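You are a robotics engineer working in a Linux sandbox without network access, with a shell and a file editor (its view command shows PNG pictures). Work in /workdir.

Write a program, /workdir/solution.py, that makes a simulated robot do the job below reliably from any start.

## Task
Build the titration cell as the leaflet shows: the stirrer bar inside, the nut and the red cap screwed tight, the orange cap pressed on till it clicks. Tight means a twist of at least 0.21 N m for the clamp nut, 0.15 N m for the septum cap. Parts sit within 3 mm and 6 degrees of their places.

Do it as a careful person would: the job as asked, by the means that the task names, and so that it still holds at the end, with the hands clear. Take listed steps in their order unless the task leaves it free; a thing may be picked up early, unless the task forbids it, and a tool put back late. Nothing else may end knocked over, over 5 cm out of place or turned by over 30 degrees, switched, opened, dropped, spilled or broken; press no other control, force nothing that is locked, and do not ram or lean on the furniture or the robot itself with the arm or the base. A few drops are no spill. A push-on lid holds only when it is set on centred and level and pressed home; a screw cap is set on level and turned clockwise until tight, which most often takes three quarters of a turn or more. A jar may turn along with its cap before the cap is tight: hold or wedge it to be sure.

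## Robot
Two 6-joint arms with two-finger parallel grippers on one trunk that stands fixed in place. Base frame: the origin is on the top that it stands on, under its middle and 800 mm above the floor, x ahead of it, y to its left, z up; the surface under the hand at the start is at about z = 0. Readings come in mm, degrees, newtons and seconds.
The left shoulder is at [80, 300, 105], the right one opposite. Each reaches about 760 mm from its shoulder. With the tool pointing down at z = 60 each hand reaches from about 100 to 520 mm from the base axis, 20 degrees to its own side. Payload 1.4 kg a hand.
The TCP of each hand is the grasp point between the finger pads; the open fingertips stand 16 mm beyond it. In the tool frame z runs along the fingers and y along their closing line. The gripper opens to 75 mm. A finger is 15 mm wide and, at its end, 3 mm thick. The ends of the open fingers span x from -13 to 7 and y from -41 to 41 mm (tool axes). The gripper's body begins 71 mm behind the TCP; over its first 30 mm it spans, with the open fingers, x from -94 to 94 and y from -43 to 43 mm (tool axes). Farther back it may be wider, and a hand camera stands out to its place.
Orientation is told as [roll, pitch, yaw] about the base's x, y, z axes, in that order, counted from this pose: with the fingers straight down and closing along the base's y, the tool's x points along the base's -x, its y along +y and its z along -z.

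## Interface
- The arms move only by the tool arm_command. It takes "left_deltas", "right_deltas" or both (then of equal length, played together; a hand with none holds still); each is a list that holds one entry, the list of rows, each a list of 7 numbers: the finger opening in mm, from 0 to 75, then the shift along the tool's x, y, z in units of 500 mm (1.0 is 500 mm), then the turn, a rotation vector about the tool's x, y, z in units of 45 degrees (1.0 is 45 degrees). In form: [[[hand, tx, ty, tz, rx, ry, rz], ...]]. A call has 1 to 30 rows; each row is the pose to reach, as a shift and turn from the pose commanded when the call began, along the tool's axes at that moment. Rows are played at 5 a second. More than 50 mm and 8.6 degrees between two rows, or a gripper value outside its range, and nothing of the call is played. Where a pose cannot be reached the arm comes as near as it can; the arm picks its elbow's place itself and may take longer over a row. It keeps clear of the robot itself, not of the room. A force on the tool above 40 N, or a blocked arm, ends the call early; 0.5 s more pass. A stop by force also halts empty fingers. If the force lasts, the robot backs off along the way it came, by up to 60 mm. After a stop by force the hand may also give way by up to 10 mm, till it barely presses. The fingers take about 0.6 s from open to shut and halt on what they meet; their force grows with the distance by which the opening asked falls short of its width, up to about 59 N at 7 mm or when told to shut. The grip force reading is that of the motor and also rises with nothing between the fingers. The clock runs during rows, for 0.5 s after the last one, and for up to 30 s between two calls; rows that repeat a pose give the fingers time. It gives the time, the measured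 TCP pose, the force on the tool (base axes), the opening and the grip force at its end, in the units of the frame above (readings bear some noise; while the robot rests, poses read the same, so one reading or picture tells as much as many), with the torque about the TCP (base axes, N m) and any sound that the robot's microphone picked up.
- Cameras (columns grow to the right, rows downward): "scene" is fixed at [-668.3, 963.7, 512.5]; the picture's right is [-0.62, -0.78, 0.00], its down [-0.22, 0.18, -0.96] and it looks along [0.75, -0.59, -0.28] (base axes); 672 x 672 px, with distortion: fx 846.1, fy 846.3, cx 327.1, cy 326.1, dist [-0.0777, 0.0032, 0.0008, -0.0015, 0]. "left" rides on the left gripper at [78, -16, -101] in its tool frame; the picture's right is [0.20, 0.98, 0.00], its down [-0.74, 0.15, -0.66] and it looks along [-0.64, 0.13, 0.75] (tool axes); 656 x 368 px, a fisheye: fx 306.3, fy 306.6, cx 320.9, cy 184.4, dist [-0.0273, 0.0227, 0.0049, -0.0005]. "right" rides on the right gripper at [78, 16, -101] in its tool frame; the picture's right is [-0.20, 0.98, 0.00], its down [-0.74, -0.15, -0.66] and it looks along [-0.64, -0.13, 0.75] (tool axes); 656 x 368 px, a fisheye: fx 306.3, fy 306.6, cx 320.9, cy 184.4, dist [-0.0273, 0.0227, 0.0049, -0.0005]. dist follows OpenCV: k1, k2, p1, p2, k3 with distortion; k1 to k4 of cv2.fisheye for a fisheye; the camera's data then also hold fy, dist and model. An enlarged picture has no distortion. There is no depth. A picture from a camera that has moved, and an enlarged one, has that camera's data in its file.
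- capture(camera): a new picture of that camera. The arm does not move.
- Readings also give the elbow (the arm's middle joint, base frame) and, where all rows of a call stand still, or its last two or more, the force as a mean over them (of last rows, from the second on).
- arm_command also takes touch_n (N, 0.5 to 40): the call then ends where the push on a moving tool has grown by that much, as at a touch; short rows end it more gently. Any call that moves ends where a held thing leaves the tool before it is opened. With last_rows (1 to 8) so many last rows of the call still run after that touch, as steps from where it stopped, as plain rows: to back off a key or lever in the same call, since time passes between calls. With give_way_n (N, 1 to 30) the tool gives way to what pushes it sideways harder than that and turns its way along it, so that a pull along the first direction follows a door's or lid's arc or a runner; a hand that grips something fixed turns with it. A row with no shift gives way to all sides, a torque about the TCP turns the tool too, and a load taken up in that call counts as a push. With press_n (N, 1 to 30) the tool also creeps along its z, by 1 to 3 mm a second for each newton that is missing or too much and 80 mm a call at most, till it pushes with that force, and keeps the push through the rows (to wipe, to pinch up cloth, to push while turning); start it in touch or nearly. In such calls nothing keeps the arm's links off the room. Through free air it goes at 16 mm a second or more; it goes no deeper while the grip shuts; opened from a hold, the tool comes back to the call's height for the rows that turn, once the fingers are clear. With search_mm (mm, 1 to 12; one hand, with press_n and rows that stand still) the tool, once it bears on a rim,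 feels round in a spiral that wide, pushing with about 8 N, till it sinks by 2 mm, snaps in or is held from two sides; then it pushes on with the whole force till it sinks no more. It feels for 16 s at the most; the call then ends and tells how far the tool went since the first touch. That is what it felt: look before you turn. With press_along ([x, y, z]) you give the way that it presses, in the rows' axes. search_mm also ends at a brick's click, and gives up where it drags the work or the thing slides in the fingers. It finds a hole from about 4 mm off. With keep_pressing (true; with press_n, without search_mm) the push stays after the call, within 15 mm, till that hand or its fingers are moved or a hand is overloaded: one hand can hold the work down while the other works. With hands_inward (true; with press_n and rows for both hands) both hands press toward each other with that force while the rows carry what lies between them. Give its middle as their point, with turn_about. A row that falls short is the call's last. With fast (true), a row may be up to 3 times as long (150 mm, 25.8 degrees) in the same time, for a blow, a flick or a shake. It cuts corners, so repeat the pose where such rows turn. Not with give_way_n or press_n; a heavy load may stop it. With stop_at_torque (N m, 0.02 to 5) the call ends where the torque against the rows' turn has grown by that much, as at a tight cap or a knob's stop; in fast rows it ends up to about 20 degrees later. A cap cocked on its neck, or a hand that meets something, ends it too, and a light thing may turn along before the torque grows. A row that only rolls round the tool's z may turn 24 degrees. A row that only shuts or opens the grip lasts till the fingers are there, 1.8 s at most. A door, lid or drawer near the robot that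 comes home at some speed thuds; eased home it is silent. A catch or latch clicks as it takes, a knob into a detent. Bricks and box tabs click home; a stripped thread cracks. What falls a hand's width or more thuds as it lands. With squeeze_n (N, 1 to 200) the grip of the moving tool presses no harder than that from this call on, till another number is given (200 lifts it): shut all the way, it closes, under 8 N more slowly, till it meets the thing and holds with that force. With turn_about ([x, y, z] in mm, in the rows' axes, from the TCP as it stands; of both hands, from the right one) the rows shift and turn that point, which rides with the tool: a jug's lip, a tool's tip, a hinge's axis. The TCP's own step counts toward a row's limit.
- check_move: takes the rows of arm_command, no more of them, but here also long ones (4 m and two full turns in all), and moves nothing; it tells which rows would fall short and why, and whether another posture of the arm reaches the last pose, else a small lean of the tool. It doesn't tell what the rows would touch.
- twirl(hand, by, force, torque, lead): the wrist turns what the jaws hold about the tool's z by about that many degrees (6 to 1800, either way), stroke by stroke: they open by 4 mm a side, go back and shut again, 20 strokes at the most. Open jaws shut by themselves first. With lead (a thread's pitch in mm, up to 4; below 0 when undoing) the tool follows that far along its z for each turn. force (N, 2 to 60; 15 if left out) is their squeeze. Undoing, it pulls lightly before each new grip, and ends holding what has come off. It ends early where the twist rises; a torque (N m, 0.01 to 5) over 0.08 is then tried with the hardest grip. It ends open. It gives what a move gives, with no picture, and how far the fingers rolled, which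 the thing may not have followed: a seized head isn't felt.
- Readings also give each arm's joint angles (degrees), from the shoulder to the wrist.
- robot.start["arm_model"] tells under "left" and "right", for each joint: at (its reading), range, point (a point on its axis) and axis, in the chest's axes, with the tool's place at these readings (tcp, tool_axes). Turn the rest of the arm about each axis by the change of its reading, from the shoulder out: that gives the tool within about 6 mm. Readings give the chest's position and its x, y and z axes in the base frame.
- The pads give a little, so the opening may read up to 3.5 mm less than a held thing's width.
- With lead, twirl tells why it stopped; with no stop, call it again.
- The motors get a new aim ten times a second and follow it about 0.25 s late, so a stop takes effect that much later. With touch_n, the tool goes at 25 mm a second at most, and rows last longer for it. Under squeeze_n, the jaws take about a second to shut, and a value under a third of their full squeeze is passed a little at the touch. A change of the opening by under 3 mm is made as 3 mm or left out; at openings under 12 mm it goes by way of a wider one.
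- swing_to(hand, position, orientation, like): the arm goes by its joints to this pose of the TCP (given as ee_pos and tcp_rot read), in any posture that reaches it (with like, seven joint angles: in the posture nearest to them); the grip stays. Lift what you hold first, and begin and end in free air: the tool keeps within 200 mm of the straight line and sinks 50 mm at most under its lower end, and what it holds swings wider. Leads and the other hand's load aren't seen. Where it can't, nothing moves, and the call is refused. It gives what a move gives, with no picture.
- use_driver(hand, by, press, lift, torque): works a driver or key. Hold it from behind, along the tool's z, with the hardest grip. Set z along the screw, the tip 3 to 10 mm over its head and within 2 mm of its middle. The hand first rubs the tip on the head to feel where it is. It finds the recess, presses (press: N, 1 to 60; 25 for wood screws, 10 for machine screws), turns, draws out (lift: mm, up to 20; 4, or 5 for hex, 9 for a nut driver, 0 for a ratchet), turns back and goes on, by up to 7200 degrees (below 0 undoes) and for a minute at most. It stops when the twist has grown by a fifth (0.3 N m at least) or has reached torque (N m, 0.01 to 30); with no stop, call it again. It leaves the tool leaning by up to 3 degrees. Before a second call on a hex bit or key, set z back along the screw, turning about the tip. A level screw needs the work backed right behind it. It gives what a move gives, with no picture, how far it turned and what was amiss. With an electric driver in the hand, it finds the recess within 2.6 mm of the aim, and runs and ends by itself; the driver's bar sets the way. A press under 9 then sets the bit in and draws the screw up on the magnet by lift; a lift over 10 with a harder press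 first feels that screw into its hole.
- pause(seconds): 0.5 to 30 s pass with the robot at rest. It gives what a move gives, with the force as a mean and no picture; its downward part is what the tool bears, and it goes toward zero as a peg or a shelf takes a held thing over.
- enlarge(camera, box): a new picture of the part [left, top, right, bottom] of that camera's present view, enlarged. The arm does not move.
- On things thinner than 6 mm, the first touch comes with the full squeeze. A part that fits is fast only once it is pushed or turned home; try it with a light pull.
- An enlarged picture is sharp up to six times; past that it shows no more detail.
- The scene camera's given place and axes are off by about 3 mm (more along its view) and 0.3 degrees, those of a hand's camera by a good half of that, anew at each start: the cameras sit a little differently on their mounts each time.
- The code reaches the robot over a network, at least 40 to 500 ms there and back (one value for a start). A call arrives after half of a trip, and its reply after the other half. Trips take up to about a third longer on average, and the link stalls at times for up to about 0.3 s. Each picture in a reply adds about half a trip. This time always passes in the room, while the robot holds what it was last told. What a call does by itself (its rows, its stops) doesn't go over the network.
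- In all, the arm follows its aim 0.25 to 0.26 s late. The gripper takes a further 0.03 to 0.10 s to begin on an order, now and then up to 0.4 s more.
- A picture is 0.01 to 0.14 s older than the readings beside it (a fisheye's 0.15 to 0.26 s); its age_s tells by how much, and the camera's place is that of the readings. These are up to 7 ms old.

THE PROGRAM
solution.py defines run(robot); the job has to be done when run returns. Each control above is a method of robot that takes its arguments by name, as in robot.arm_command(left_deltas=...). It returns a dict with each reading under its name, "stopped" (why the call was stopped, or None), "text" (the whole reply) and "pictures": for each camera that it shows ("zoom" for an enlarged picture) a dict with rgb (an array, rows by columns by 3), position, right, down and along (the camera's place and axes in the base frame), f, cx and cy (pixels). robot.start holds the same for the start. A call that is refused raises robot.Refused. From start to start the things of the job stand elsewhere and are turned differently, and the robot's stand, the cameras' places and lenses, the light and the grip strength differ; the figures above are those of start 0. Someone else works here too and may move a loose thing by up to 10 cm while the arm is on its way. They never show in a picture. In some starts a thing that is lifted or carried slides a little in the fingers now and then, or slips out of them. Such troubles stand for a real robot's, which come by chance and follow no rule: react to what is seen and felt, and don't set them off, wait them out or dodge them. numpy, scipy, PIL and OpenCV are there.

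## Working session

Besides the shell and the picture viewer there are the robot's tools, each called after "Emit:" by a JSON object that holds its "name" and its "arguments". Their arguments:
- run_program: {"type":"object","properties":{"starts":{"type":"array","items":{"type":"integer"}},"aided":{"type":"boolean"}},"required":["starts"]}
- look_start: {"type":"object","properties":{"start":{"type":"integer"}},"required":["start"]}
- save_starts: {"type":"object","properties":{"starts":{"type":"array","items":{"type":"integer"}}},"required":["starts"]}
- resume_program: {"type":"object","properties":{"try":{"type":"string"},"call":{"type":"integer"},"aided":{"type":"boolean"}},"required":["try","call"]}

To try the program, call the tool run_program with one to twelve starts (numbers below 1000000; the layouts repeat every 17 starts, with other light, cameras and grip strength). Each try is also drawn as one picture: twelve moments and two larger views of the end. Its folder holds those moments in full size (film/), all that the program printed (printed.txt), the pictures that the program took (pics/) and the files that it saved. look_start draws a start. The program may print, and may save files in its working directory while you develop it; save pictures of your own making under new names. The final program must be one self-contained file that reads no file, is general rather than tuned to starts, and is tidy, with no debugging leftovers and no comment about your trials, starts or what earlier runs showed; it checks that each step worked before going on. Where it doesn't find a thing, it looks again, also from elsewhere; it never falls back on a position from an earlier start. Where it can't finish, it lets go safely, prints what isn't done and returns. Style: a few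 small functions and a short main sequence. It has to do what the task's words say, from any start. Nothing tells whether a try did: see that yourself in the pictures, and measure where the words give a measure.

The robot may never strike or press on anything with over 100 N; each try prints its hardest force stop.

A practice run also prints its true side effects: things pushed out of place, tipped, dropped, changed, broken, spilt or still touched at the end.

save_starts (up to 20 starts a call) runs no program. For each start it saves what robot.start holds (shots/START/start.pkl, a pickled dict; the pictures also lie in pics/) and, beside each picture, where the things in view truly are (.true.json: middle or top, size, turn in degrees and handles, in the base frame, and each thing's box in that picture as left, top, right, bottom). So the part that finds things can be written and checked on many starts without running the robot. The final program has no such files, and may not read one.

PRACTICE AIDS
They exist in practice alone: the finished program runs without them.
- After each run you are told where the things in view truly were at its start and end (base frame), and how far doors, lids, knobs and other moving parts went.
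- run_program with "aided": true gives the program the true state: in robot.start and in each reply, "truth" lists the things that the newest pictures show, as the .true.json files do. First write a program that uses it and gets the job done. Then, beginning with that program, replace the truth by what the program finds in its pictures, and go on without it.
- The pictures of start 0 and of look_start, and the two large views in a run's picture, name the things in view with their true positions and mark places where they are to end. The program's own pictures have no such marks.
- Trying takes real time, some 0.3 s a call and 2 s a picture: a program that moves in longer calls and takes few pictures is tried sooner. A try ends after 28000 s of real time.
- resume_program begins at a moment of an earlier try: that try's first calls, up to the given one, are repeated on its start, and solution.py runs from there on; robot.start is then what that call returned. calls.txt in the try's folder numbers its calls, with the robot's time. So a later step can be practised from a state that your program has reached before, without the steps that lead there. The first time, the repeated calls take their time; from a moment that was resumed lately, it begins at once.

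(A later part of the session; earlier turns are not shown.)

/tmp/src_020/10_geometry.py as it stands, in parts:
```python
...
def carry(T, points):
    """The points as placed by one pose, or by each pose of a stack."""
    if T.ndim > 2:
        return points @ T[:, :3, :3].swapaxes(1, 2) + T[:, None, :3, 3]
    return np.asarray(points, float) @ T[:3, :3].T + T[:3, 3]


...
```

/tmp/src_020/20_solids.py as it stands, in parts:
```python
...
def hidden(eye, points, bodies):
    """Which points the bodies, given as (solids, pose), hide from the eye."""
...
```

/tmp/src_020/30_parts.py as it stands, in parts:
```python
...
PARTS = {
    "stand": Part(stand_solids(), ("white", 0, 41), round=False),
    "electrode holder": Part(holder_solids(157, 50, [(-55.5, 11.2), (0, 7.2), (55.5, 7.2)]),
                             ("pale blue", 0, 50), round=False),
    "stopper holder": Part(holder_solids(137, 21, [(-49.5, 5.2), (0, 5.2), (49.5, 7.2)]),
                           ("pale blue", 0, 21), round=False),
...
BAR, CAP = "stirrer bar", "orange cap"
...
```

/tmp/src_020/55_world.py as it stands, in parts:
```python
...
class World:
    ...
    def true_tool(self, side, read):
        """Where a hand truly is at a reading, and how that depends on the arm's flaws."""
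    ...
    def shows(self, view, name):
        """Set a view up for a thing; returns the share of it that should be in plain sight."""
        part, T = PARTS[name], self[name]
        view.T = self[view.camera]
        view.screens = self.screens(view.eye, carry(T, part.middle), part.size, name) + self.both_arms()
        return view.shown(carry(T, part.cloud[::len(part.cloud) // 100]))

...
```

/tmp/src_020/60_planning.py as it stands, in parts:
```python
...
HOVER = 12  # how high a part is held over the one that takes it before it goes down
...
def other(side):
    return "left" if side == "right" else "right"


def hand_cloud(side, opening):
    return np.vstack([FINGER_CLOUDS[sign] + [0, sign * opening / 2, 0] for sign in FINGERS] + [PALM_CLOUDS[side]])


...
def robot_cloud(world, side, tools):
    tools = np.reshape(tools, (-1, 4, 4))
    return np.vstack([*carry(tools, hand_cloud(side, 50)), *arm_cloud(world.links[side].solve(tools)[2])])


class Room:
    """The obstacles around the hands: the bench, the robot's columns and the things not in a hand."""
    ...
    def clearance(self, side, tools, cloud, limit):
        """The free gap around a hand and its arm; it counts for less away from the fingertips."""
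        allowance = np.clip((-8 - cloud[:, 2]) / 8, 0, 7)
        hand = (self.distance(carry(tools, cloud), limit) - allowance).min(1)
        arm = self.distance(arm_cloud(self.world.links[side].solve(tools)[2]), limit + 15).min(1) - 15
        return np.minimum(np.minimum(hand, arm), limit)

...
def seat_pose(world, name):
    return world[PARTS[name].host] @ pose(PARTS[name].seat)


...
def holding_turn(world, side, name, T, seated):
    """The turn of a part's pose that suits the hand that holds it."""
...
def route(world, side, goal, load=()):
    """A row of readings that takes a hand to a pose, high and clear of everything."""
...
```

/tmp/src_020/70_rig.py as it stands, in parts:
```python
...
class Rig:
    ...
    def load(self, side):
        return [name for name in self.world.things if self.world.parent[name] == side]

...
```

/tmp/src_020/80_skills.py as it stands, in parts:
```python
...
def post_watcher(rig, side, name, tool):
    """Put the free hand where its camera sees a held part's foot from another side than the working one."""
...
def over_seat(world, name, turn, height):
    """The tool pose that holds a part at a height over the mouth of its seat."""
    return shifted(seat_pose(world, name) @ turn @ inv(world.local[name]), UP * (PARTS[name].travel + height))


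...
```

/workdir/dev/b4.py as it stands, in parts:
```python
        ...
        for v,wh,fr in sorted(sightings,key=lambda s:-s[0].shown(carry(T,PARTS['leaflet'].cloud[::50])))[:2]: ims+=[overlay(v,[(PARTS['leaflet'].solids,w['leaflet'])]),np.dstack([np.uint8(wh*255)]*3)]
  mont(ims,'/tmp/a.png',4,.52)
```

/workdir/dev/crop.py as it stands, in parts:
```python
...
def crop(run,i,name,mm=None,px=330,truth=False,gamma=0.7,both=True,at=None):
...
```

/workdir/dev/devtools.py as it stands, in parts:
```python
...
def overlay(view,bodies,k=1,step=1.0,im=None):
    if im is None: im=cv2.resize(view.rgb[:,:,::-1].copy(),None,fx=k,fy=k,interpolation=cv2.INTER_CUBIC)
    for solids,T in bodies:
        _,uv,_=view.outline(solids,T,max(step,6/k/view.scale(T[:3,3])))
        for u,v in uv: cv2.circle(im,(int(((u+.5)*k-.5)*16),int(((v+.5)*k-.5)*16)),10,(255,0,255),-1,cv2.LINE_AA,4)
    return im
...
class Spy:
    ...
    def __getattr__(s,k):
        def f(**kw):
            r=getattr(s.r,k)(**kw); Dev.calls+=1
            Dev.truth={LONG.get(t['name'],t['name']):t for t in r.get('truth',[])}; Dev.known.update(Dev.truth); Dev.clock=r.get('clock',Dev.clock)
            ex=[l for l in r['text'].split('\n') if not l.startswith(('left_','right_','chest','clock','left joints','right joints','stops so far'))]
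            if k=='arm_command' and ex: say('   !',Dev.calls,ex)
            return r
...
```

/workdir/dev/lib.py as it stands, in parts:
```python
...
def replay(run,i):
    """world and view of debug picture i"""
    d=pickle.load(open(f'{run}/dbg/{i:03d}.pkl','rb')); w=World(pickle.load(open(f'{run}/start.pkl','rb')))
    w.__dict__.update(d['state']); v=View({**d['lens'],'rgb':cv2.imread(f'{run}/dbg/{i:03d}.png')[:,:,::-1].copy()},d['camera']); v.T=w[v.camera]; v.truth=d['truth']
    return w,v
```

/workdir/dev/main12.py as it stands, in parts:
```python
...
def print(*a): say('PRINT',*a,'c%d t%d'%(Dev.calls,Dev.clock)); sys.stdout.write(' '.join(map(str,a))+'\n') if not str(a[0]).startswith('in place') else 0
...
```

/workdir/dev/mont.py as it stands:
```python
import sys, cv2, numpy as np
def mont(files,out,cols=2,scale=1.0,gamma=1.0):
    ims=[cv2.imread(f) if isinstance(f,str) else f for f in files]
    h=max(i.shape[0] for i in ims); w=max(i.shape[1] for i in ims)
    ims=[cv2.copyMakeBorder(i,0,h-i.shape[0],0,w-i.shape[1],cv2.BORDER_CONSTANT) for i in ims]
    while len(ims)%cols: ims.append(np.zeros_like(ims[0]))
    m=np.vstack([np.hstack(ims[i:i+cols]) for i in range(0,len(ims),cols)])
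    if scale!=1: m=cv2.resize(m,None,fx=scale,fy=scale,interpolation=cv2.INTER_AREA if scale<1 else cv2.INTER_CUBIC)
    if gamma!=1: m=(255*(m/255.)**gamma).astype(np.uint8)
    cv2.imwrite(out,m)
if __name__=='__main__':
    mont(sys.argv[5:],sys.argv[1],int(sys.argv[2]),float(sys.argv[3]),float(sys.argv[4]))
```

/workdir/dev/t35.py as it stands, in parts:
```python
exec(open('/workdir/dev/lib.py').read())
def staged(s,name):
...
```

Emit:
{"name": "run_program", "arguments": {"starts": [140,139,150,138], "aided": true}}

```text
start 140: the program ran to its end; ended at 2473 s after 1190 calls; force stops 0; side effects: none; picture: runs/020_start140/film.png
truly, at the start (base frame, mm): titration stand middle [304.0, 15.0, 67.0], turned 10.0 degrees; cell lid middle [376.0, 271.0, 24.0], turned -25.0 degrees; stirrer bar middle [194.0, -146.0, 15.0], turned -71.0 degrees; septum middle [301.0, -192.0, 8.0], turned 99.0 degrees; yellow stopper middle [188.0, -255.0, 9.0], turned 95.0 degrees; blue indicator electrode middle [367.0, -204.0, 65.0], turned -83.0 degrees; green generator electrode middle [507.0, -133.0, 49.0], turned 115.0 degrees; drying tube middle [374.0, -260.0, 69.0], turned -83.0 degrees; septum cap middle [299.0, 152.0, 11.0], turned -164.0 degrees; drying tube cap middle [128.0, -45.0, 8.0], turned 93.0 degrees; electrode holder middle [367.0, -204.0, 25.0], turned -83.0 degrees; leaflet middle [578.0, 368.0, 133.0], turned -91.0 degrees; stopper holder middle [250.0, -188.0, 11.0], turned -82.0 degrees
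truly, at the end (base frame, mm): titration stand middle [304.0, 15.0, 67.0], turned 10.0 degrees; cell lid middle [303.0, 21.0, 129.0], turned 10.0 degrees; stirrer bar middle [305.0, 4.0, 50.0], turned -40.0 degrees; septum middle [311.0, -25.0, 154.0], turned 70.0 degrees; yellow stopper middle [324.0, 29.0, 140.0], turned -65.0 degrees; blue indicator electrode middle [281.0, 22.0, 121.0], turned -42.0 degrees; green generator electrode middle [306.0, 6.0, 121.0], turned -145.0 degrees; drying tube middle [306.0, 6.0, 189.0], turned -43.0 degrees; clamp nut middle [294.0, 70.0, 135.0], turned 156.0 degrees; septum cap middle [311.0, -25.0, 155.0], turned 134.0 degrees; drying tube cap middle [306.0, 6.0, 219.0], turned 145.0 degrees; stopper holder middle [250.0, -188.0, 11.0], turned -82.0 degrees; electrode holder middle [367.0, -204.0, 25.0], turned -83.0 degrees; leaflet middle [578.0, 368.0, 133.0], turned -91.0 degrees
the lid is not where it was
the right hand does not get at the yellow stopper

start 139: the program ran to its end; ended at 1692 s after 723 calls; force stops 0; side effects: none; picture: runs/020_start139/film.png
truly, at the start (base frame, mm): titration stand middle [413.0, -133.0, 67.0], turned 46.0 degrees; cell lid middle [164.0, -134.0, 24.0], turned 110.0 degrees; stirrer bar middle [174.0, -418.0, 15.0], turned -109.0 degrees; septum middle [170.0, -309.0, 8.0], turned 16.0 degrees; yellow stopper middle [262.0, -258.0, 16.0], turned 120.0 degrees; blue indicator electrode middle [355.0, -371.0, 65.0], turned -105.0 degrees; green generator electrode middle [362.0, 50.0, 49.0], turned 25.0 degrees; drying tube middle [340.0, -425.0, 69.0], turned -105.0 degrees; clamp nut middle [-1.0, 147.0, 9.0], turned -30.0 degrees; septum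 cap middle [296.0, 45.0, 11.0], turned -119.0 degrees; drying tube cap middle [265.0, 229.0, 8.0], turned 47.0 degrees; leaflet middle [516.0, 239.0, 133.0], turned -88.0 degrees; electrode holder middle [355.0, -371.0, 25.0], turned -105.0 degrees; stopper holder middle [210.0, -340.0, 11.0], turned -90.0 degrees
truly, at the end (base frame, mm): titration stand middle [413.0, -133.0, 67.0], turned 46.0 degrees; cell lid middle [408.0, -128.0, 129.0], turned 46.0 degrees; stirrer bar middle [414.0, -145.0, 50.0], turned -67.0 degrees; septum middle [170.0, -309.0, 8.0], turned 16.0 degrees; yellow stopper middle [262.0, -258.0, 16.0], turned 120.0 degrees; blue indicator electrode middle [355.0, -371.0, 65.0], turned -105.0 degrees; green generator electrode middle [362.0, 50.0, 49.0], turned 25.0 degrees; drying tube middle [340.0, -425.0, 69.0], turned -105.0 degrees; clamp nut middle [373.0, -94.0, 135.0], turned -18.0 degrees; septum cap middle [296.0, 45.0, 11.0], turned -119.0 degrees; drying tube cap middle [265.0, 229.0, 8.0], turned 47.0 degrees; electrode holder middle [355.0, -371.0, 25.0], turned -105.0 degrees; stopper holder middle [210.0, -340.0, 11.0], turned -90.0 degrees; leaflet middle [516.0, 239.0, 133.0], turned -88.0 degrees
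the left hand was stopped on its way
the right hand was stopped on its way
the right hand was stopped on its way
the right hand does not get at the septum
the right hand was stopped on its way
the right hand was stopped on its way
the septum could not be put in place; not done: septum, red cap, yellow stopper, blue electrode, green electrode, drying tube, orange cap

start 150: the program ran to its end; ended at 2361 s after 1158 calls; force stops 0; side effects: none; picture: runs/020_start150/film.png
truly, at the start (base frame, mm): titration stand middle [437.0, 98.0, 67.0], turned 87.0 degrees; cell lid middle [220.0, 379.0, 24.0], turned 22.0 degrees; stirrer bar middle [307.0, -114.0, 15.0], turned 164.0 degrees; septum middle [460.0, -73.0, 8.0], turned 22.0 degrees; yellow stopper middle [378.0, -190.0, 16.0], turned 9.0 degrees; blue indicator electrode middle [386.0, -74.0, 65.0], turned -102.0 degrees; green generator electrode middle [326.0, -207.0, 49.0], turned -21.0 degrees; drying tube middle [374.0, -129.0, 69.0], turned -102.0 degrees; clamp nut middle [367.0, 435.0, 9.0], turned 111.0 degrees; septum cap middle [370.0, 232.0, 11.0], turned -39.0 degrees; drying tube cap middle [285.0, 94.0, 8.0], turned -75.0 degrees; leaflet middle [542.0, 485.0, 133.0], turned -95.0 degrees; electrode holder middle [386.0, -74.0, 25.0], turned -102.0 degrees; stopper holder middle [260.0, -90.0, 11.0], turned -90.0 degrees
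truly, at the end (base frame, mm): titration stand middle [437.0, 98.0, 67.0], turned 87.0 degrees; cell lid middle [432.0, 98.0, 129.0], turned 88.0 degrees; stirrer bar middle [456.0, 93.0, 50.0], turned -114.0 degrees; yellow stopper middle [429.0, 120.0, 140.0], turned 128.0 degrees; blue indicator electrode middle [427.0, 76.0, 121.0], turned -84.0 degrees; green generator electrode middle [447.0, 98.0, 121.0], turned 22.0 degrees; drying tube middle [447.0, 98.0, 189.0], turned -83.0 degrees; clamp nut middle [381.0, 100.0, 135.0], turned 97.0 degrees; septum cap middle [478.0, 96.0, 155.0], turned -53.0 degrees; drying tube cap middle [447.0, 98.0, 219.0], turned -46.0 degrees; leaflet middle [542.0, 485.0, 133.0], turned -95.0 degrees
the septum is not where it was

start 138: the program ran to its end; ended at 2467 s after 1071 calls; force stops 0; side effects: none; picture: runs/020_start138/film.png
truly, at the start (base frame, mm): titration stand middle [340.0, 150.0, 67.0], turned -90.0 degrees; cell lid middle [287.0, 553.0, 24.0], turned -121.0 degrees; stirrer bar middle [447.0, 149.0, 15.0], turned -32.0 degrees; septum middle [434.0, -2.0, 8.0], turned 132.0 degrees; yellow stopper middle [453.0, -150.0, 16.0], turned -166.0 degrees; blue indicator electrode middle [381.0, -110.0, 65.0], turned -91.0 degrees; green generator electrode middle [129.0, -179.0, 49.0], turned -71.0 degrees; drying tube middle [380.0, -166.0, 69.0], turned -91.0 degrees; clamp nut middle [222.0, 217.0, 9.0], turned -77.0 degrees; septum cap middle [263.0, 299.0, 11.0], turned -78.0 degrees; drying tube cap middle [375.0, 41.0, 8.0], turned -56.0 degrees; electrode holder middle [381.0, -110.0, 25.0], turned -91.0 degrees; leaflet middle [563.0, 464.0, 133.0], turned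 -85.0 degrees; stopper holder middle [260.0, -90.0, 11.0], turned -90.0 degrees
truly, at the end (base frame, mm): titration stand middle [340.0, 150.0, 67.0], turned -90.0 degrees; cell lid middle [346.0, 150.0, 129.0], turned -91.0 degrees; stirrer bar middle [321.0, 154.0, 50.0], turned -118.0 degrees; yellow stopper middle [350.0, 128.0, 140.0], turned -158.0 degrees; blue indicator electrode middle [351.0, 172.0, 121.0], turned -60.0 degrees; green generator electrode middle [331.0, 150.0, 121.0], turned 19.0 degrees; drying tube middle [331.0, 150.0, 189.0], turned -63.0 degrees; clamp nut middle [396.0, 150.0, 135.0], turned -120.0 degrees; septum cap middle [299.0, 151.0, 156.0], turned -144.0 degrees; drying tube cap middle [331.0, 150.0, 219.0], turned -106.0 degrees; leaflet middle [563.0, 464.0, 133.0], turned -85.0 degrees
the stirrer bar is not where it was
```

```bash
cd /workdir; for s in 140 139 150 138; do echo == $s; grep -E 'SURVEY|PRINT|   !|^plan|refound|inspect.*False' runs/020_start$s/log.txt | grep -v 'in place' | sed -e 's/hand out of reach, approached as far as the arm can/OOR/' -e "s/{'name.*'centre'//" -e 's/ stop None air 12//' | cut -c1-200 | head -44; done
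```

```text
== 140
SURVEY 183 calls 119 pics 416s common [ 1.  0. -0.] sta:0 ele:2 sto:1 lea:3 sti:1 lid:3 cla:3 sep:2 red:2 yel:2 blu:1 gre:2 dry:7 ora:0
plan right lean 8
plan left lean 22
PRINT the lid is not where it was c237 t519
refound lid [367.4 335.5   0. ] [ 0. -0.  1.] : [374.0, 347.0, 24.0], 'size': [98.0, 130.0, 47.0], 'yaw': -25.0, 'tilt': 0, 'foot_top_z': [0.0, 47.0]} c253
plan left lean 22
plan left lean 16
plan right lean 22
plan left lean 22
   ! 752 ['stopped in row 22 (left hand): the torque grew by the amount asked; the commanded pose is now the measured one']
plan right lean 70 stop (array([ 240. , -440. ,    9.5]), array([0., 1., 0.])) air 6
   ! 775 ["right OOR: row 3 (row 3: the arm would meet the robot's body; short by 4.0 mm and 0.0 degrees)"]
PRINT the right hand does not get at the yellow stopper c775 t1657
refound yellow stopper [ 205.  -253.6    9.3] [-1.  -0.1  0. ] : [188.0, -255.0, 9.0], 'size': [18.0, 18.0, 32.0], 'yaw': 95.0, 'tilt': 90, 'foot_top_z': [-4.0, 21.0]} c799
plan right lean 70 stop (array([ 240. , -440. ,    9.3]), array([-0.,  1.,  0.])) air 4
plan right lean 60
plan right lean 34
plan right lean 60
plan right lean 34
plan left lean 34
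   ! 1131 ['left OOR: row 2 (row 2: the arm would meet the other arm; short by 21.0 mm and 4.0 degrees)']
   ! 1181 ['heard: snap']
== 139
SURVEY 155 calls 97 pics 352s common [ 4.  6. -0.] sta:2 ele:3 sto:3 BAD:leaflet[-19.  10.   0.]/3 sti:5 lid:5 BAD:clamp nut[-13.  -7.   0.]/0 sep:4 red:7 yel:3 blu:3 gre:8 dry:5 BAD:orange cap[-13.  
plan right lean 8
plan right lean 28
plan left lean 34
   ! 516 ['stopped in row 7 (left hand): the torque grew by the amount asked; the commanded pose is now the measured one']
plan left lean 52 stop None air 6
   ! 561 ['left OOR: row 30 (row 30: the arm would meet the other arm; short by 11.0 mm and 1.0 degrees)']
   ! 563 ['left OOR: row 7 (row 7: the arm would meet the other arm; short by 9.0 mm and 1.0 degrees)']
PRINT the left hand was stopped on its way c564 t1121
refound septum [ 175.8 -306.1    0. ] [ 0. -0.  1.] : [170.0, -309.0, 8.0], 'size': [15.0, 15.0, 16.0], 'yaw': 16.0, 'tilt': 0, 'foot_top_z': [0.0, 16.0]} c591
plan right lean 28 stop None air 6
   ! 593 ["right OOR: row 1 (row 1: the arm would meet the robot's body; short by 6.0 mm and 0.0 degrees)"]
   ! 595 ["right OOR: row 18 (row 18: the arm would meet the robot's body; short by 4.0 mm and 0.0 degrees)"]
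PRINT the right hand was stopped on its way c596 t1242
refound septum [ 175.9 -306.     0. ] [0. 0. 1.] : [170.0, -309.0, 8.0], 'size': [15.0, 15.0, 16.0], 'yaw': 16.0, 'tilt': 0, 'foot_top_z': [0.0, 16.0]} c622
plan right lean 28 stop None air 6
   ! 623 ["right OOR: row 19 (row 19: the arm would meet the robot's body; short by 8.0 mm and 1.0 degrees)"]
   ! 625 ["right OOR: row 3 (row 3: the arm would meet the robot's body; short by 10.0 mm and 2.0 degrees)"]
PRINT the right hand was stopped on its way c626 t1347
refound septum [ 175.9 -305.9    0. ] [0. 0. 1.] : [170.0, -309.0, 8.0], 'size': [15.0, 15.0, 16.0], 'yaw': 16.0, 'tilt': 0, 'foot_top_z': [0.0, 16.0]} c652
plan right lean 28 stop None air 6
   ! 657 ["right OOR: row 2 (row 2: the arm would meet the robot's body; short by 8.0 mm and 0.0 degrees)"]
PRINT the right hand does not get at the septum c657 t1452
refound septum [ 175.7 -306.2    0. ] [0. 0. 1.] : [170.0, -309.0, 8.0], 'size': [15.0, 15.0, 16.0], 'yaw': 16.0, 'tilt': 0, 'foot_top_z': [0.0, 16.0]} c684
plan right lean 28 stop None air 6
   ! 686 ["right OOR: row 1 (row 1: the arm would meet the robot's body; short by 7.0 mm and 0.0 degrees)"]
   ! 688 ["right OOR: row 19 (row 19: the arm would meet the robot's body; short by 5.0 mm and 0.0 degrees)"]
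PRINT the right hand was stopped on its way c689 t1573
refound septum [ 175.8 -306.4    0. ] [0. 0. 1.] : [170.0, -309.0, 8.0], 'size': [15.0, 15.0, 16.0], 'yaw': 16.0, 'tilt': 0, 'foot_top_z': [0.0, 16.0]} c715
plan right lean 28 stop None air 6
   ! 716 ["right OOR: row 19 (row 19: the arm would meet the robot's body; short by 10.0 mm and 2.0 degrees)"]
   ! 718 ["right OOR: row 25 (row 25: the arm would meet the robot's body; short by 5.0 mm and 0.0 degrees)"]
PRINT the right hand was stopped on its way c719 t1683
== 150
SURVEY 133 calls 73 pics 353s common [ 3. 10. -0.] sta:3 ele:0 sto:3 BAD:leaflet[-15.   5.   0.]/1 sti:3 BAD:lid[-12.  -3.   0.]/1 BAD:clamp nut[-13.   2.  -0.]/0 sep:3 red:8 yel:3 blu:1 gre:4 dry:3 o
plan left lean 34
   ! 155 ['stopped in row 20 (left hand): the arm was blocked (arm near the other arm); the commanded pose is now the measured one']
plan left lean 28
plan left lean 22
plan left lean 28
PRINT the septum is not where it was c511 t1126
refound septum [464.2 -59.1  -0. ] [-0. -0.  1.] : [460.0, -73.0, 8.0], 'size': [15.0, 15.0, 16.0], 'yaw': 22.0, 'tilt': 0, 'foot_top_z': [0.0, 16.0]} c528
plan left lean 28
plan left lean 28
   ! 734 ['stopped in row 17 (left hand): the torque grew by the amount asked; the commanded pose is now the measured one']
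plan right lean 0 stop (array([140.,   0.,   0.]), array([0., 0., 1.])) air 12
plan left lean 22
plan left lean 34
plan right lean 70
   ! 993 ['stopped in row 17 (right hand): the arm was blocked; the commanded pose is now the measured one']
plan left lean 34
plan left lean 34
   ! 1150 ['heard: snap']
== 138
   ! 1 ['head pan, tilt: [22.6, 58.5]']
   ! 2 ['head pan, tilt: [22.6, 58.5]']
   ! 3 ['head pan, tilt: [22.6, 58.5]']
   ! 4 ['head pan, tilt: [22.6, 58.5]']
   ! 5 ['head pan, tilt: [22.6, 58.5]']
   ! 7 ['head pan, tilt: [22.6, 58.5]']
   ! 9 ['head pan, tilt: [22.6, 58.5]']
   ! 11 ['head pan, tilt: [22.6, 58.5]']
   ! 13 ['head pan, tilt: [22.6, 58.5]']
   ! 15 ['head pan, tilt: [22.6, 58.5]']
   ! 16 ['head pan, tilt: [22.6, 58.5]']
   ! 18 ['head pan, tilt: [22.6, 58.5]']
   ! 20 ['head pan, tilt: [22.6, 58.5]']
   ! 22 ['head pan, tilt: [22.6, 58.5]']
   ! 24 ['head pan, tilt: [22.6, 58.5]']
   ! 26 ['head pan, tilt: [22.6, 58.5]']
   ! 27 ['head pan, tilt: [22.6, 58.5]']
   ! 29 ['head pan, tilt: [22.6, 58.5]']
   ! 31 ['head pan, tilt: [22.6, 58.5]']
   ! 33 ['head pan, tilt: [22.6, 58.5]']
   ! 35 ['head pan, tilt: [22.6, 58.5]']
   ! 37 ['head pan, tilt: [22.6, 58.5]']
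   ! 38 ['head pan, tilt: [22.6, 58.5]']
   ! 40 ['head pan, tilt: [22.6, 58.5]']
   ! 42 ['head pan, tilt: [22.6, 58.5]']
   ! 44 ['head pan, tilt: [22.6, 58.5]']
   ! 46 ['head pan, tilt: [22.6, 58.5]']
   ! 48 ['head pan, tilt: [22.6, 58.5]']
   ! 49 ['head pan, tilt: [22.6, 58.5]']
   ! 51 ['head pan, tilt: [22.6, 58.5]']
   ! 53 ['head pan, tilt: [22.6, 58.5]']
   ! 54 ['head pan, tilt: [22.6, 58.5]']
   ! 56 ['head pan, tilt: [22.6, 58.5]']
   ! 58 ['head pan, tilt: [22.6, 58.5]']
   ! 67 ['head pan, tilt: [22.6, 58.5]']
   ! 78 ['head pan, tilt: [22.6, 58.5]']
   ! 83 ['head pan, tilt: [22.6, 58.5]']
   ! 85 ['head pan, tilt: [22.6, 58.5]']
   ! 89 ['head pan, tilt: [22.6, 58.5]']
   ! 90 ['head pan, tilt: [22.6, 58.5]']
   ! 91 ['head pan, tilt: [22.6, 58.5]']
   ! 93 ['head pan, tilt: [22.6, 58.5]']
   ! 97 ['head pan, tilt: [22.6, 58.5]']
   ! 99 ['head pan, tilt: [22.6, 58.5]']
```

```bash
cd /workdir && sed -i "s/'left joints','right joints','stops so far'/'left joints','right joints','stops so far','head pan'/" dev/devtools.py; grep -E 'SURVEY|PRINT|   !|refound|inspect.*False' runs/020_start138/log.txt | grep -v -E 'in place|head pan.*\]'"'"'\]$' | sed -e "s/{'name.*'centre'//" | cut -c1-220 | head; grep -E 'heard|stopped in' runs/020_start138/log.txt | cut -c1-160 | head -5; echo; grep -B7 -A9 '! 155 ' runs/020_start150/log.txt | cut -c1-170; echo; grep -B8 -A8 '! 993 ' runs/020_start150/log.txt | cut -c1-170; echo;  grep -B6 'PRINT the septum' runs/020_start150/log.txt | cut -c1-170; grep -B5 'PRINT the stirrer' runs/020_start138/log.txt | cut -c1-170
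```

```text
SURVEY 131 calls 67 pics 408s common [ 4.  1. -0.] sta:0 ele:1 sto:1 lea:8 sti:1 lid:4 cla:2 sep:0 red:2 yel:1 blu:1 gre:2 dry:2 ora:0
PRINT the stirrer bar is not where it was c139 t433
refound stirrer bar [450.9 152.6   0. ] [0. 0. 1.] : [447.0, 149.0, 15.0], 'size': [8.0, 8.0, 30.0], 'yaw': -32.0, 'tilt': 0, 'foot_top_z': [0.0, 30.0]} c161
   ! 507 ['head pan, tilt: [22.6, 58.5]', 'stopped in row 13 (left hand): the torque grew by the amount asked; the commanded pose is now the measured one']
   ! 728 ['head pan, tilt: [22.6, 58.5]', 'stopped in row 17 (left hand): the torque grew by the amount asked; the commanded pose is now the measured one']
   ! 1063 ['head pan, tilt: [22.6, 58.5]', 'heard: snap']
   ! 507 ['head pan, tilt: [22.6, 58.5]', 'stopped in row 13 (left hand): the torque grew by the amount asked; the commanded pose is now the measured one']
   ! 728 ['head pan, tilt: [22.6, 58.5]', 'stopped in row 17 (left hand): the torque grew by the amount asked; the commanded pose is now the measured one']
   ! 1063 ['head pan, tilt: [22.6, 58.5]', 'heard: snap']

== stirrer bar c133
plan left lean 34 stop None air 12
  p74 l stirrer bar 0.82 [ 1.1  3.   3.7 -0.5  0.2 -0. ] chi 6 est-true [ 4.1  7.9 -1. ] 0
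  p75 l stirrer bar 0.78 [-0.8  0.8  0.6 -0.3  0.3 -0. ] chi 1 est-true [ 4.1  7.8 -1. ] 0
  p76 l stirrer bar 0.81 [-0.5  0.5  0.2 -0.3  0.3 -0. ] chi 1 est-true [ 4.1  7.9 -1. ] 0
  p77 l stirrer bar 0.78 [-0.6  0.6  1.1  0.2 -0.1 -0. ] chi 1 est-true [ 5.1  7.7 -0.8] 1
held [14.3  0.  30.2] [-0.6 -0.  -0.8] 6.5
   ! 155 ['stopped in row 20 (left hand): the arm was blocked (arm near the other arm); the commanded pose is now the measured one']
hands ['left']
  p78 l stand 0.76 [-0.2  1.8 -1.2  0.1 -0.   0.2] chi 2 est-true [ 0.7 11.2 -0.6] 0
  p78 l stirrer bar 0.72 [-1.   0.3  1.2 -0.1 -0.5 -0. ] chi 1 est-true [-0.  11.7 -1.3] 18
  p79 l stand 0.76 [ 0.  -0.3  0.1 -0.1 -0.   0.2] chi 1 est-true [ 0.4 11.5 -0.6] 0
  p79 l stirrer bar 0.69 [-0.6  0.2  0.5  0.2  0.2 -0. ] chi 0 est-true [-0.2 12.4 -1. ] 18
  p80 l stand 0.76 [-0.   0.4 -0.2 -0.   0.   0. ] chi 1 est-true [ 0.4 11.5 -0.6] 0
  p80 l stirrer bar 0.69 [-0.5  0.1  0.4  0.1  0.1 -0. ] chi 0 est-true [-0.4 12.7 -0.4] 18
  align c179 off seat [-8.1  3.2 52.8] tilt 17.9 lag [ 0.1 -0.  -0.7  0.1  0.1 -0.2] F [2.8, -0.5, -0.3] [-0.03, 0.02, -0.05] q4 74 g 6.5
let go stirrer bar stand c182

  p245 l blue electrode 0.67 [ 1.6 -2.3 -1.6 -0.1 -0.1  0. ] chi 3 est-true [ 0.7 14.8 -0.1] 0
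  p245 l green electrode 0.77 [ 1.   0.7 -0.6  0.3 -0.4 -0. ] chi 1 est-true [-0.3 13.6  0.3] 1
  p246 r lid 0.81 [-0.4 -0.8  0.4  0.1 -0.1 -0.1] chi 2 est-true [-0.4 14.7 -0.4] 0
  p246 r clamp nut 0.69 [ 0.2  0.9  0.1  0.1 -0.1 -0.1] chi 2 est-true [ 0.1 13.1 -0.4] 0
  p246 r yellow stopper 0.74 [ 0.5  0.3 -0.2  0.1  0.2 -0.1] chi 2 est-true [-0.9 14.7  0.1] 0
  p246 r blue electrode 0.76 [ 0.4  0.2 -0.4  0.1  0.  -0.3] chi 2 est-true [ 0.7 14.7 -0.1] 0
  p246 r green electrode 0.66 [ 0.7  0.4  0.   0.1 -0.2  0.2] chi 0 est-true [-0.  14.5 -0.1] 1
  seen c992 off seat [1.5 1.  9.2] tilt 1.6 lag [ 0.9  0.2 -3.  -0.  -0.3  0.4] F [-0.4, 0.2, -0.6] [-0.04, 0.05, -0.02] q4 -4 g 24.0
   ! 993 ['stopped in row 17 (right hand): the arm was blocked; the commanded pose is now the measured one']
  pressed 15 c994 off seat [ 1.9 -0.4 -0. ] tilt 1.0 lag [ 0.2 -0.1  6.   1.  -0.5 -0.1] F [0.3, 1.6, -0.9] [0.03, -0.08, -0.05] q4 -4 g 24.0
  p247 r lid 0.81 [ 0.  -1.1 -0.4 -0.1 -0.   0.1] chi 6 est-true [-0.4 14.7 -0.4] 0
  p247 r clamp nut 0.67 [ 0.5  0.8 -0.1 -0.   0.1 -0. ] chi 1 est-true [ 0.  13.1 -0.3] 0
  p247 r yellow stopper 0.74 [ 1.1  1.  -0.   0.1  0.2 -0. ] chi 2 est-true [-0.9 14.7  0.1] 0
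  p247 r blue electrode 0.74 [ 0.4  0.2 -0.2  0.1  0.1 -0.2] chi 1 est-true [ 0.7 14.7 -0.1] 0
  p247 r green electrode 0.65 [-0.4 -0.3 -0.2 -0.2  0.3  0.1] chi 0 est-true [ 1.2 15.6  0.1] 0
  push_home True c995 off seat [ 1.2 -0.   0.2] tilt 0.8 lag [ 0.2 -0.1  6.   1.  -0.5 -0.1] F [0.3, 1.6, -0.9] [0.03, -0.08, -0.05] q4 -4 g 24.0
let go green electrode lid c997

PRINT in place: clamp nut c499 t1103
== septum c499
plan left lean 28 stop None air 12
  p135 l stand 0.71 [-0.9  1.2  1.2  0.6 -0.   0.5] chi 6 est-true [ 0.2 14.1 -0.6] 0
  p136 l septum 0.75 [ 1.1 -1.3  0.7 -0.3 -0.   0.1] chi 3 est-true [ 3.4 15.6 -0.4] 0
  p137 l septum 0.33 [-0.3 -0.2  0.5 -0.  -0.  -0. ] chi 0 est-true [ 4.  15.3 -0.4] 0
PRINT the septum is not where it was c511 t1126
   ! 135 ['head pan, tilt: [22.6, 58.5]']
   ! 136 ['head pan, tilt: [22.6, 58.5]']
   ! 137 ['head pan, tilt: [22.6, 58.5]']
   ! 138 ['head pan, tilt: [22.6, 58.5]']
  p68 l stirrer bar none
PRINT the stirrer bar is not where it was c139 t433
```

```bash
cd /workdir && python3 - <<'E'
import pickle
for s in range(17):
    d=pickle.load(open(f'shots/{s}/start.pkl','rb')); print(s,list(d['pictures']),[round(x) for x in d['chest position']],[round(x) for x in d['arm_model']['left']['point'][0]],[k for k in d if 'head' in k],[[round(x) for x in d['pictures'][c]['position']] for c in d['pictures'] if c not in('left','right')])
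for s in ('020_start138','020_start150','020_start140'):
    d=pickle.load(open(f'runs/{s}/start.pkl','rb')); print(s,list(d['pictures']),[k for k in d if 'head' in k],[[round(x) for x in d['pictures'][c]['position']] for c in d['pictures'] if c not in('left','right')])
E
```

```text
0 ['scene', 'right', 'left'] [0, 0, 105] [60, 300, -41] [] [[-668, 964, 512]]
1 ['scene', 'right', 'left'] [0, 0, 105] [60, 300, -41] [] [[103, 702, 838]]
2 ['scene', 'right', 'left'] [0, 0, 105] [60, 300, -41] ['head pan, tilt'] [[-99, 23, 628]]
3 ['scene', 'right', 'left'] [0, 0, 105] [60, 300, -41] [] [[-682, -1021, 481]]
4 ['scene', 'right', 'left'] [0, 0, 105] [60, 300, -41] [] [[-886, -1118, 570]]
5 ['scene', 'right', 'left'] [0, 0, 105] [60, 300, -41] [] [[-122, 96, 1069]]
6 ['scene', 'right', 'left'] [0, 0, 105] [60, 300, -41] [] [[137, 830, 335]]
7 ['scene', 'right', 'left'] [0, 0, 105] [60, 300, -41] [] [[-195, 877, 461]]
8 ['scene', 'right', 'left'] [0, 0, 105] [60, 300, -41] [] [[-455, 708, 411]]
9 ['scene', 'right', 'left'] [0, 0, 105] [60, 300, -41] ['head pan, tilt'] [[-91, -9, 632]]
10 ['scene', 'right', 'left'] [0, 0, 105] [60, 300, -41] [] [[-262, -754, 409]]
11 ['scene', 'right', 'left'] [0, 0, 105] [60, 300, -41] [] [[-557, 978, 474]]
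12 ['scene', 'right', 'left'] [0, 0, 105] [60, 300, -41] [] [[41, 125, 1081]]
13 ['scene', 'right', 'left'] [0, 0, 105] [60, 300, -41] [] [[-343, -816, 1177]]
14 ['scene', 'right', 'left'] [0, 0, 105] [60, 300, -41] [] [[-175, 265, 1426]]
15 ['scene', 'right', 'left'] [0, 0, 105] [60, 300, -41] [] [[3, 80, 1074]]
16 ['scene', 'right', 'left'] [0, 0, 105] [60, 300, -41] [] [[-285, 1312, 425]]
020_start138 ['scene', 'right', 'left'] ['head pan, tilt'] [[-97, 26, 630]]
020_start150 ['scene', 'right', 'left'] [] [[-85, 1404, 485]]
020_start140 ['scene', 'right', 'left'] [] [[-874, 1325, 642]]
```

```bash
cd /workdir && sed -n '148,166p' runs/020_start150/calls.txt | tr '\n' ';'; cat > /tmp/q.py <<'E'
exec(open('/workdir/dev/lib.py').read())
ims=crop('/workdir/runs/020_start150',137,'septum',mm=30,px=300)
w,v=replay('/workdir/runs/020_start138',68); im=v.rgb[:,:,::-1].copy(); v.screens=[]; im=overlay(v,[(PARTS[BAR].solids,w[BAR])],im=im); ims+=[cv2.resize(im,(300,300))]; print(w.shows(v,BAR),[len(s[0]) for s in v.screens],w['left'].round(1),v.eye)
for k,b in enumerate(v.screens): print(k,hidden(v.eye,carry(w[BAR],PARTS[BAR].cloud[::20]),[b]).mean(),end='; ')
mont(ims,'/tmp/a.png',3)
w,v=replay('/workdir/runs/020_start150',77); name=BAR; side='left'
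class R:
    world=w; grip={}
    def travel(s,h,goal):
        reads=route(w,h,goal); print('watcher',goal[:3,3].round(),goal[:3,2].round(2),len(reads)); R.reads=reads
        room=Room(w,extra=[robot_cloud(w,other(h),w[other(h)])]); print(room.clearance(h,np.array([w.true_tool(h,r)[0] for r in reads]),hand_cloud(h,75),60).round()); w.read[h]=reads[-1]; return True
turn=holding_turn(w,side,name,seat_pose(w,name),True); print(w['left'][:3,3],post_watcher(R(),side,name,over_seat(w,name,turn,4)))
R().travel('left',over_seat(w,name,turn,HOVER))
E
python3 /tmp/q.py
```

```text
148 385.6 s arm_command;149 386.9 s arm_command;150 388.2 s arm_command;151 389.5 s arm_command;152 391.3 s arm_command;153 394.0 s arm_command;154 394.2 s enlarge;155 400.5 s arm_command;156 402.0 s arm_command;157 407.9 s arm_command;158 409.2 s arm_command;159 410.5 s arm_command;160 411.8 s arm_command;161 413.1 s arm_command;162 414.5 s arm_command;163 414.7 s enlarge;164 416.7 s arm_command;165 418.0 s arm_command;166 419.3 s arm_command;Traceback (most recent call last):
  File "/tmp/q.py", line 2, in <module>
    ims=crop('/workdir/runs/020_start150',137,'septum',mm=30,px=300)
        ^^^^
NameError: name 'crop' is not defined
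```

View /tmp/a.png

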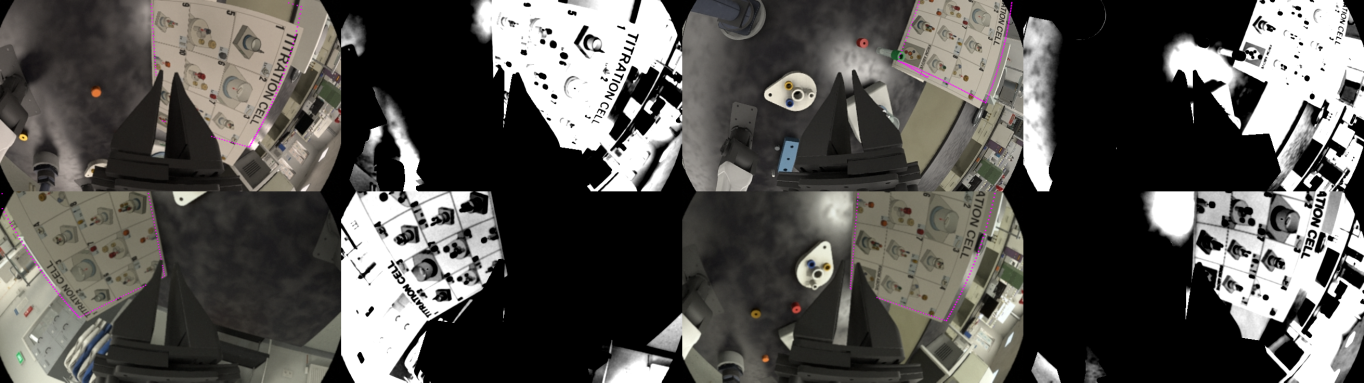

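```bash
cd /workdir && wc -l src/*.py && ls runs | tail -20
```

```text
   93 src/10_geometry.py
  123 src/20_solids.py
  124 src/30_parts.py
  137 src/40_vision.py
   96 src/50_kinematics.py
  201 src/55_world.py
  261 src/60_planning.py
  116 src/70_rig.py
  242 src/75_finding.py
  333 src/80_skills.py
  101 src/90_main.py
 1827 total
013_start113
013_start116
014_start12
014_start6
015_start1
015_start12
015_start6
017_start121
017_start123
018_start123
018_start125
018_start131
019_start139
019_start140
019_start145
019_start151
020_start138
020_start139
020_start140
020_start150
```

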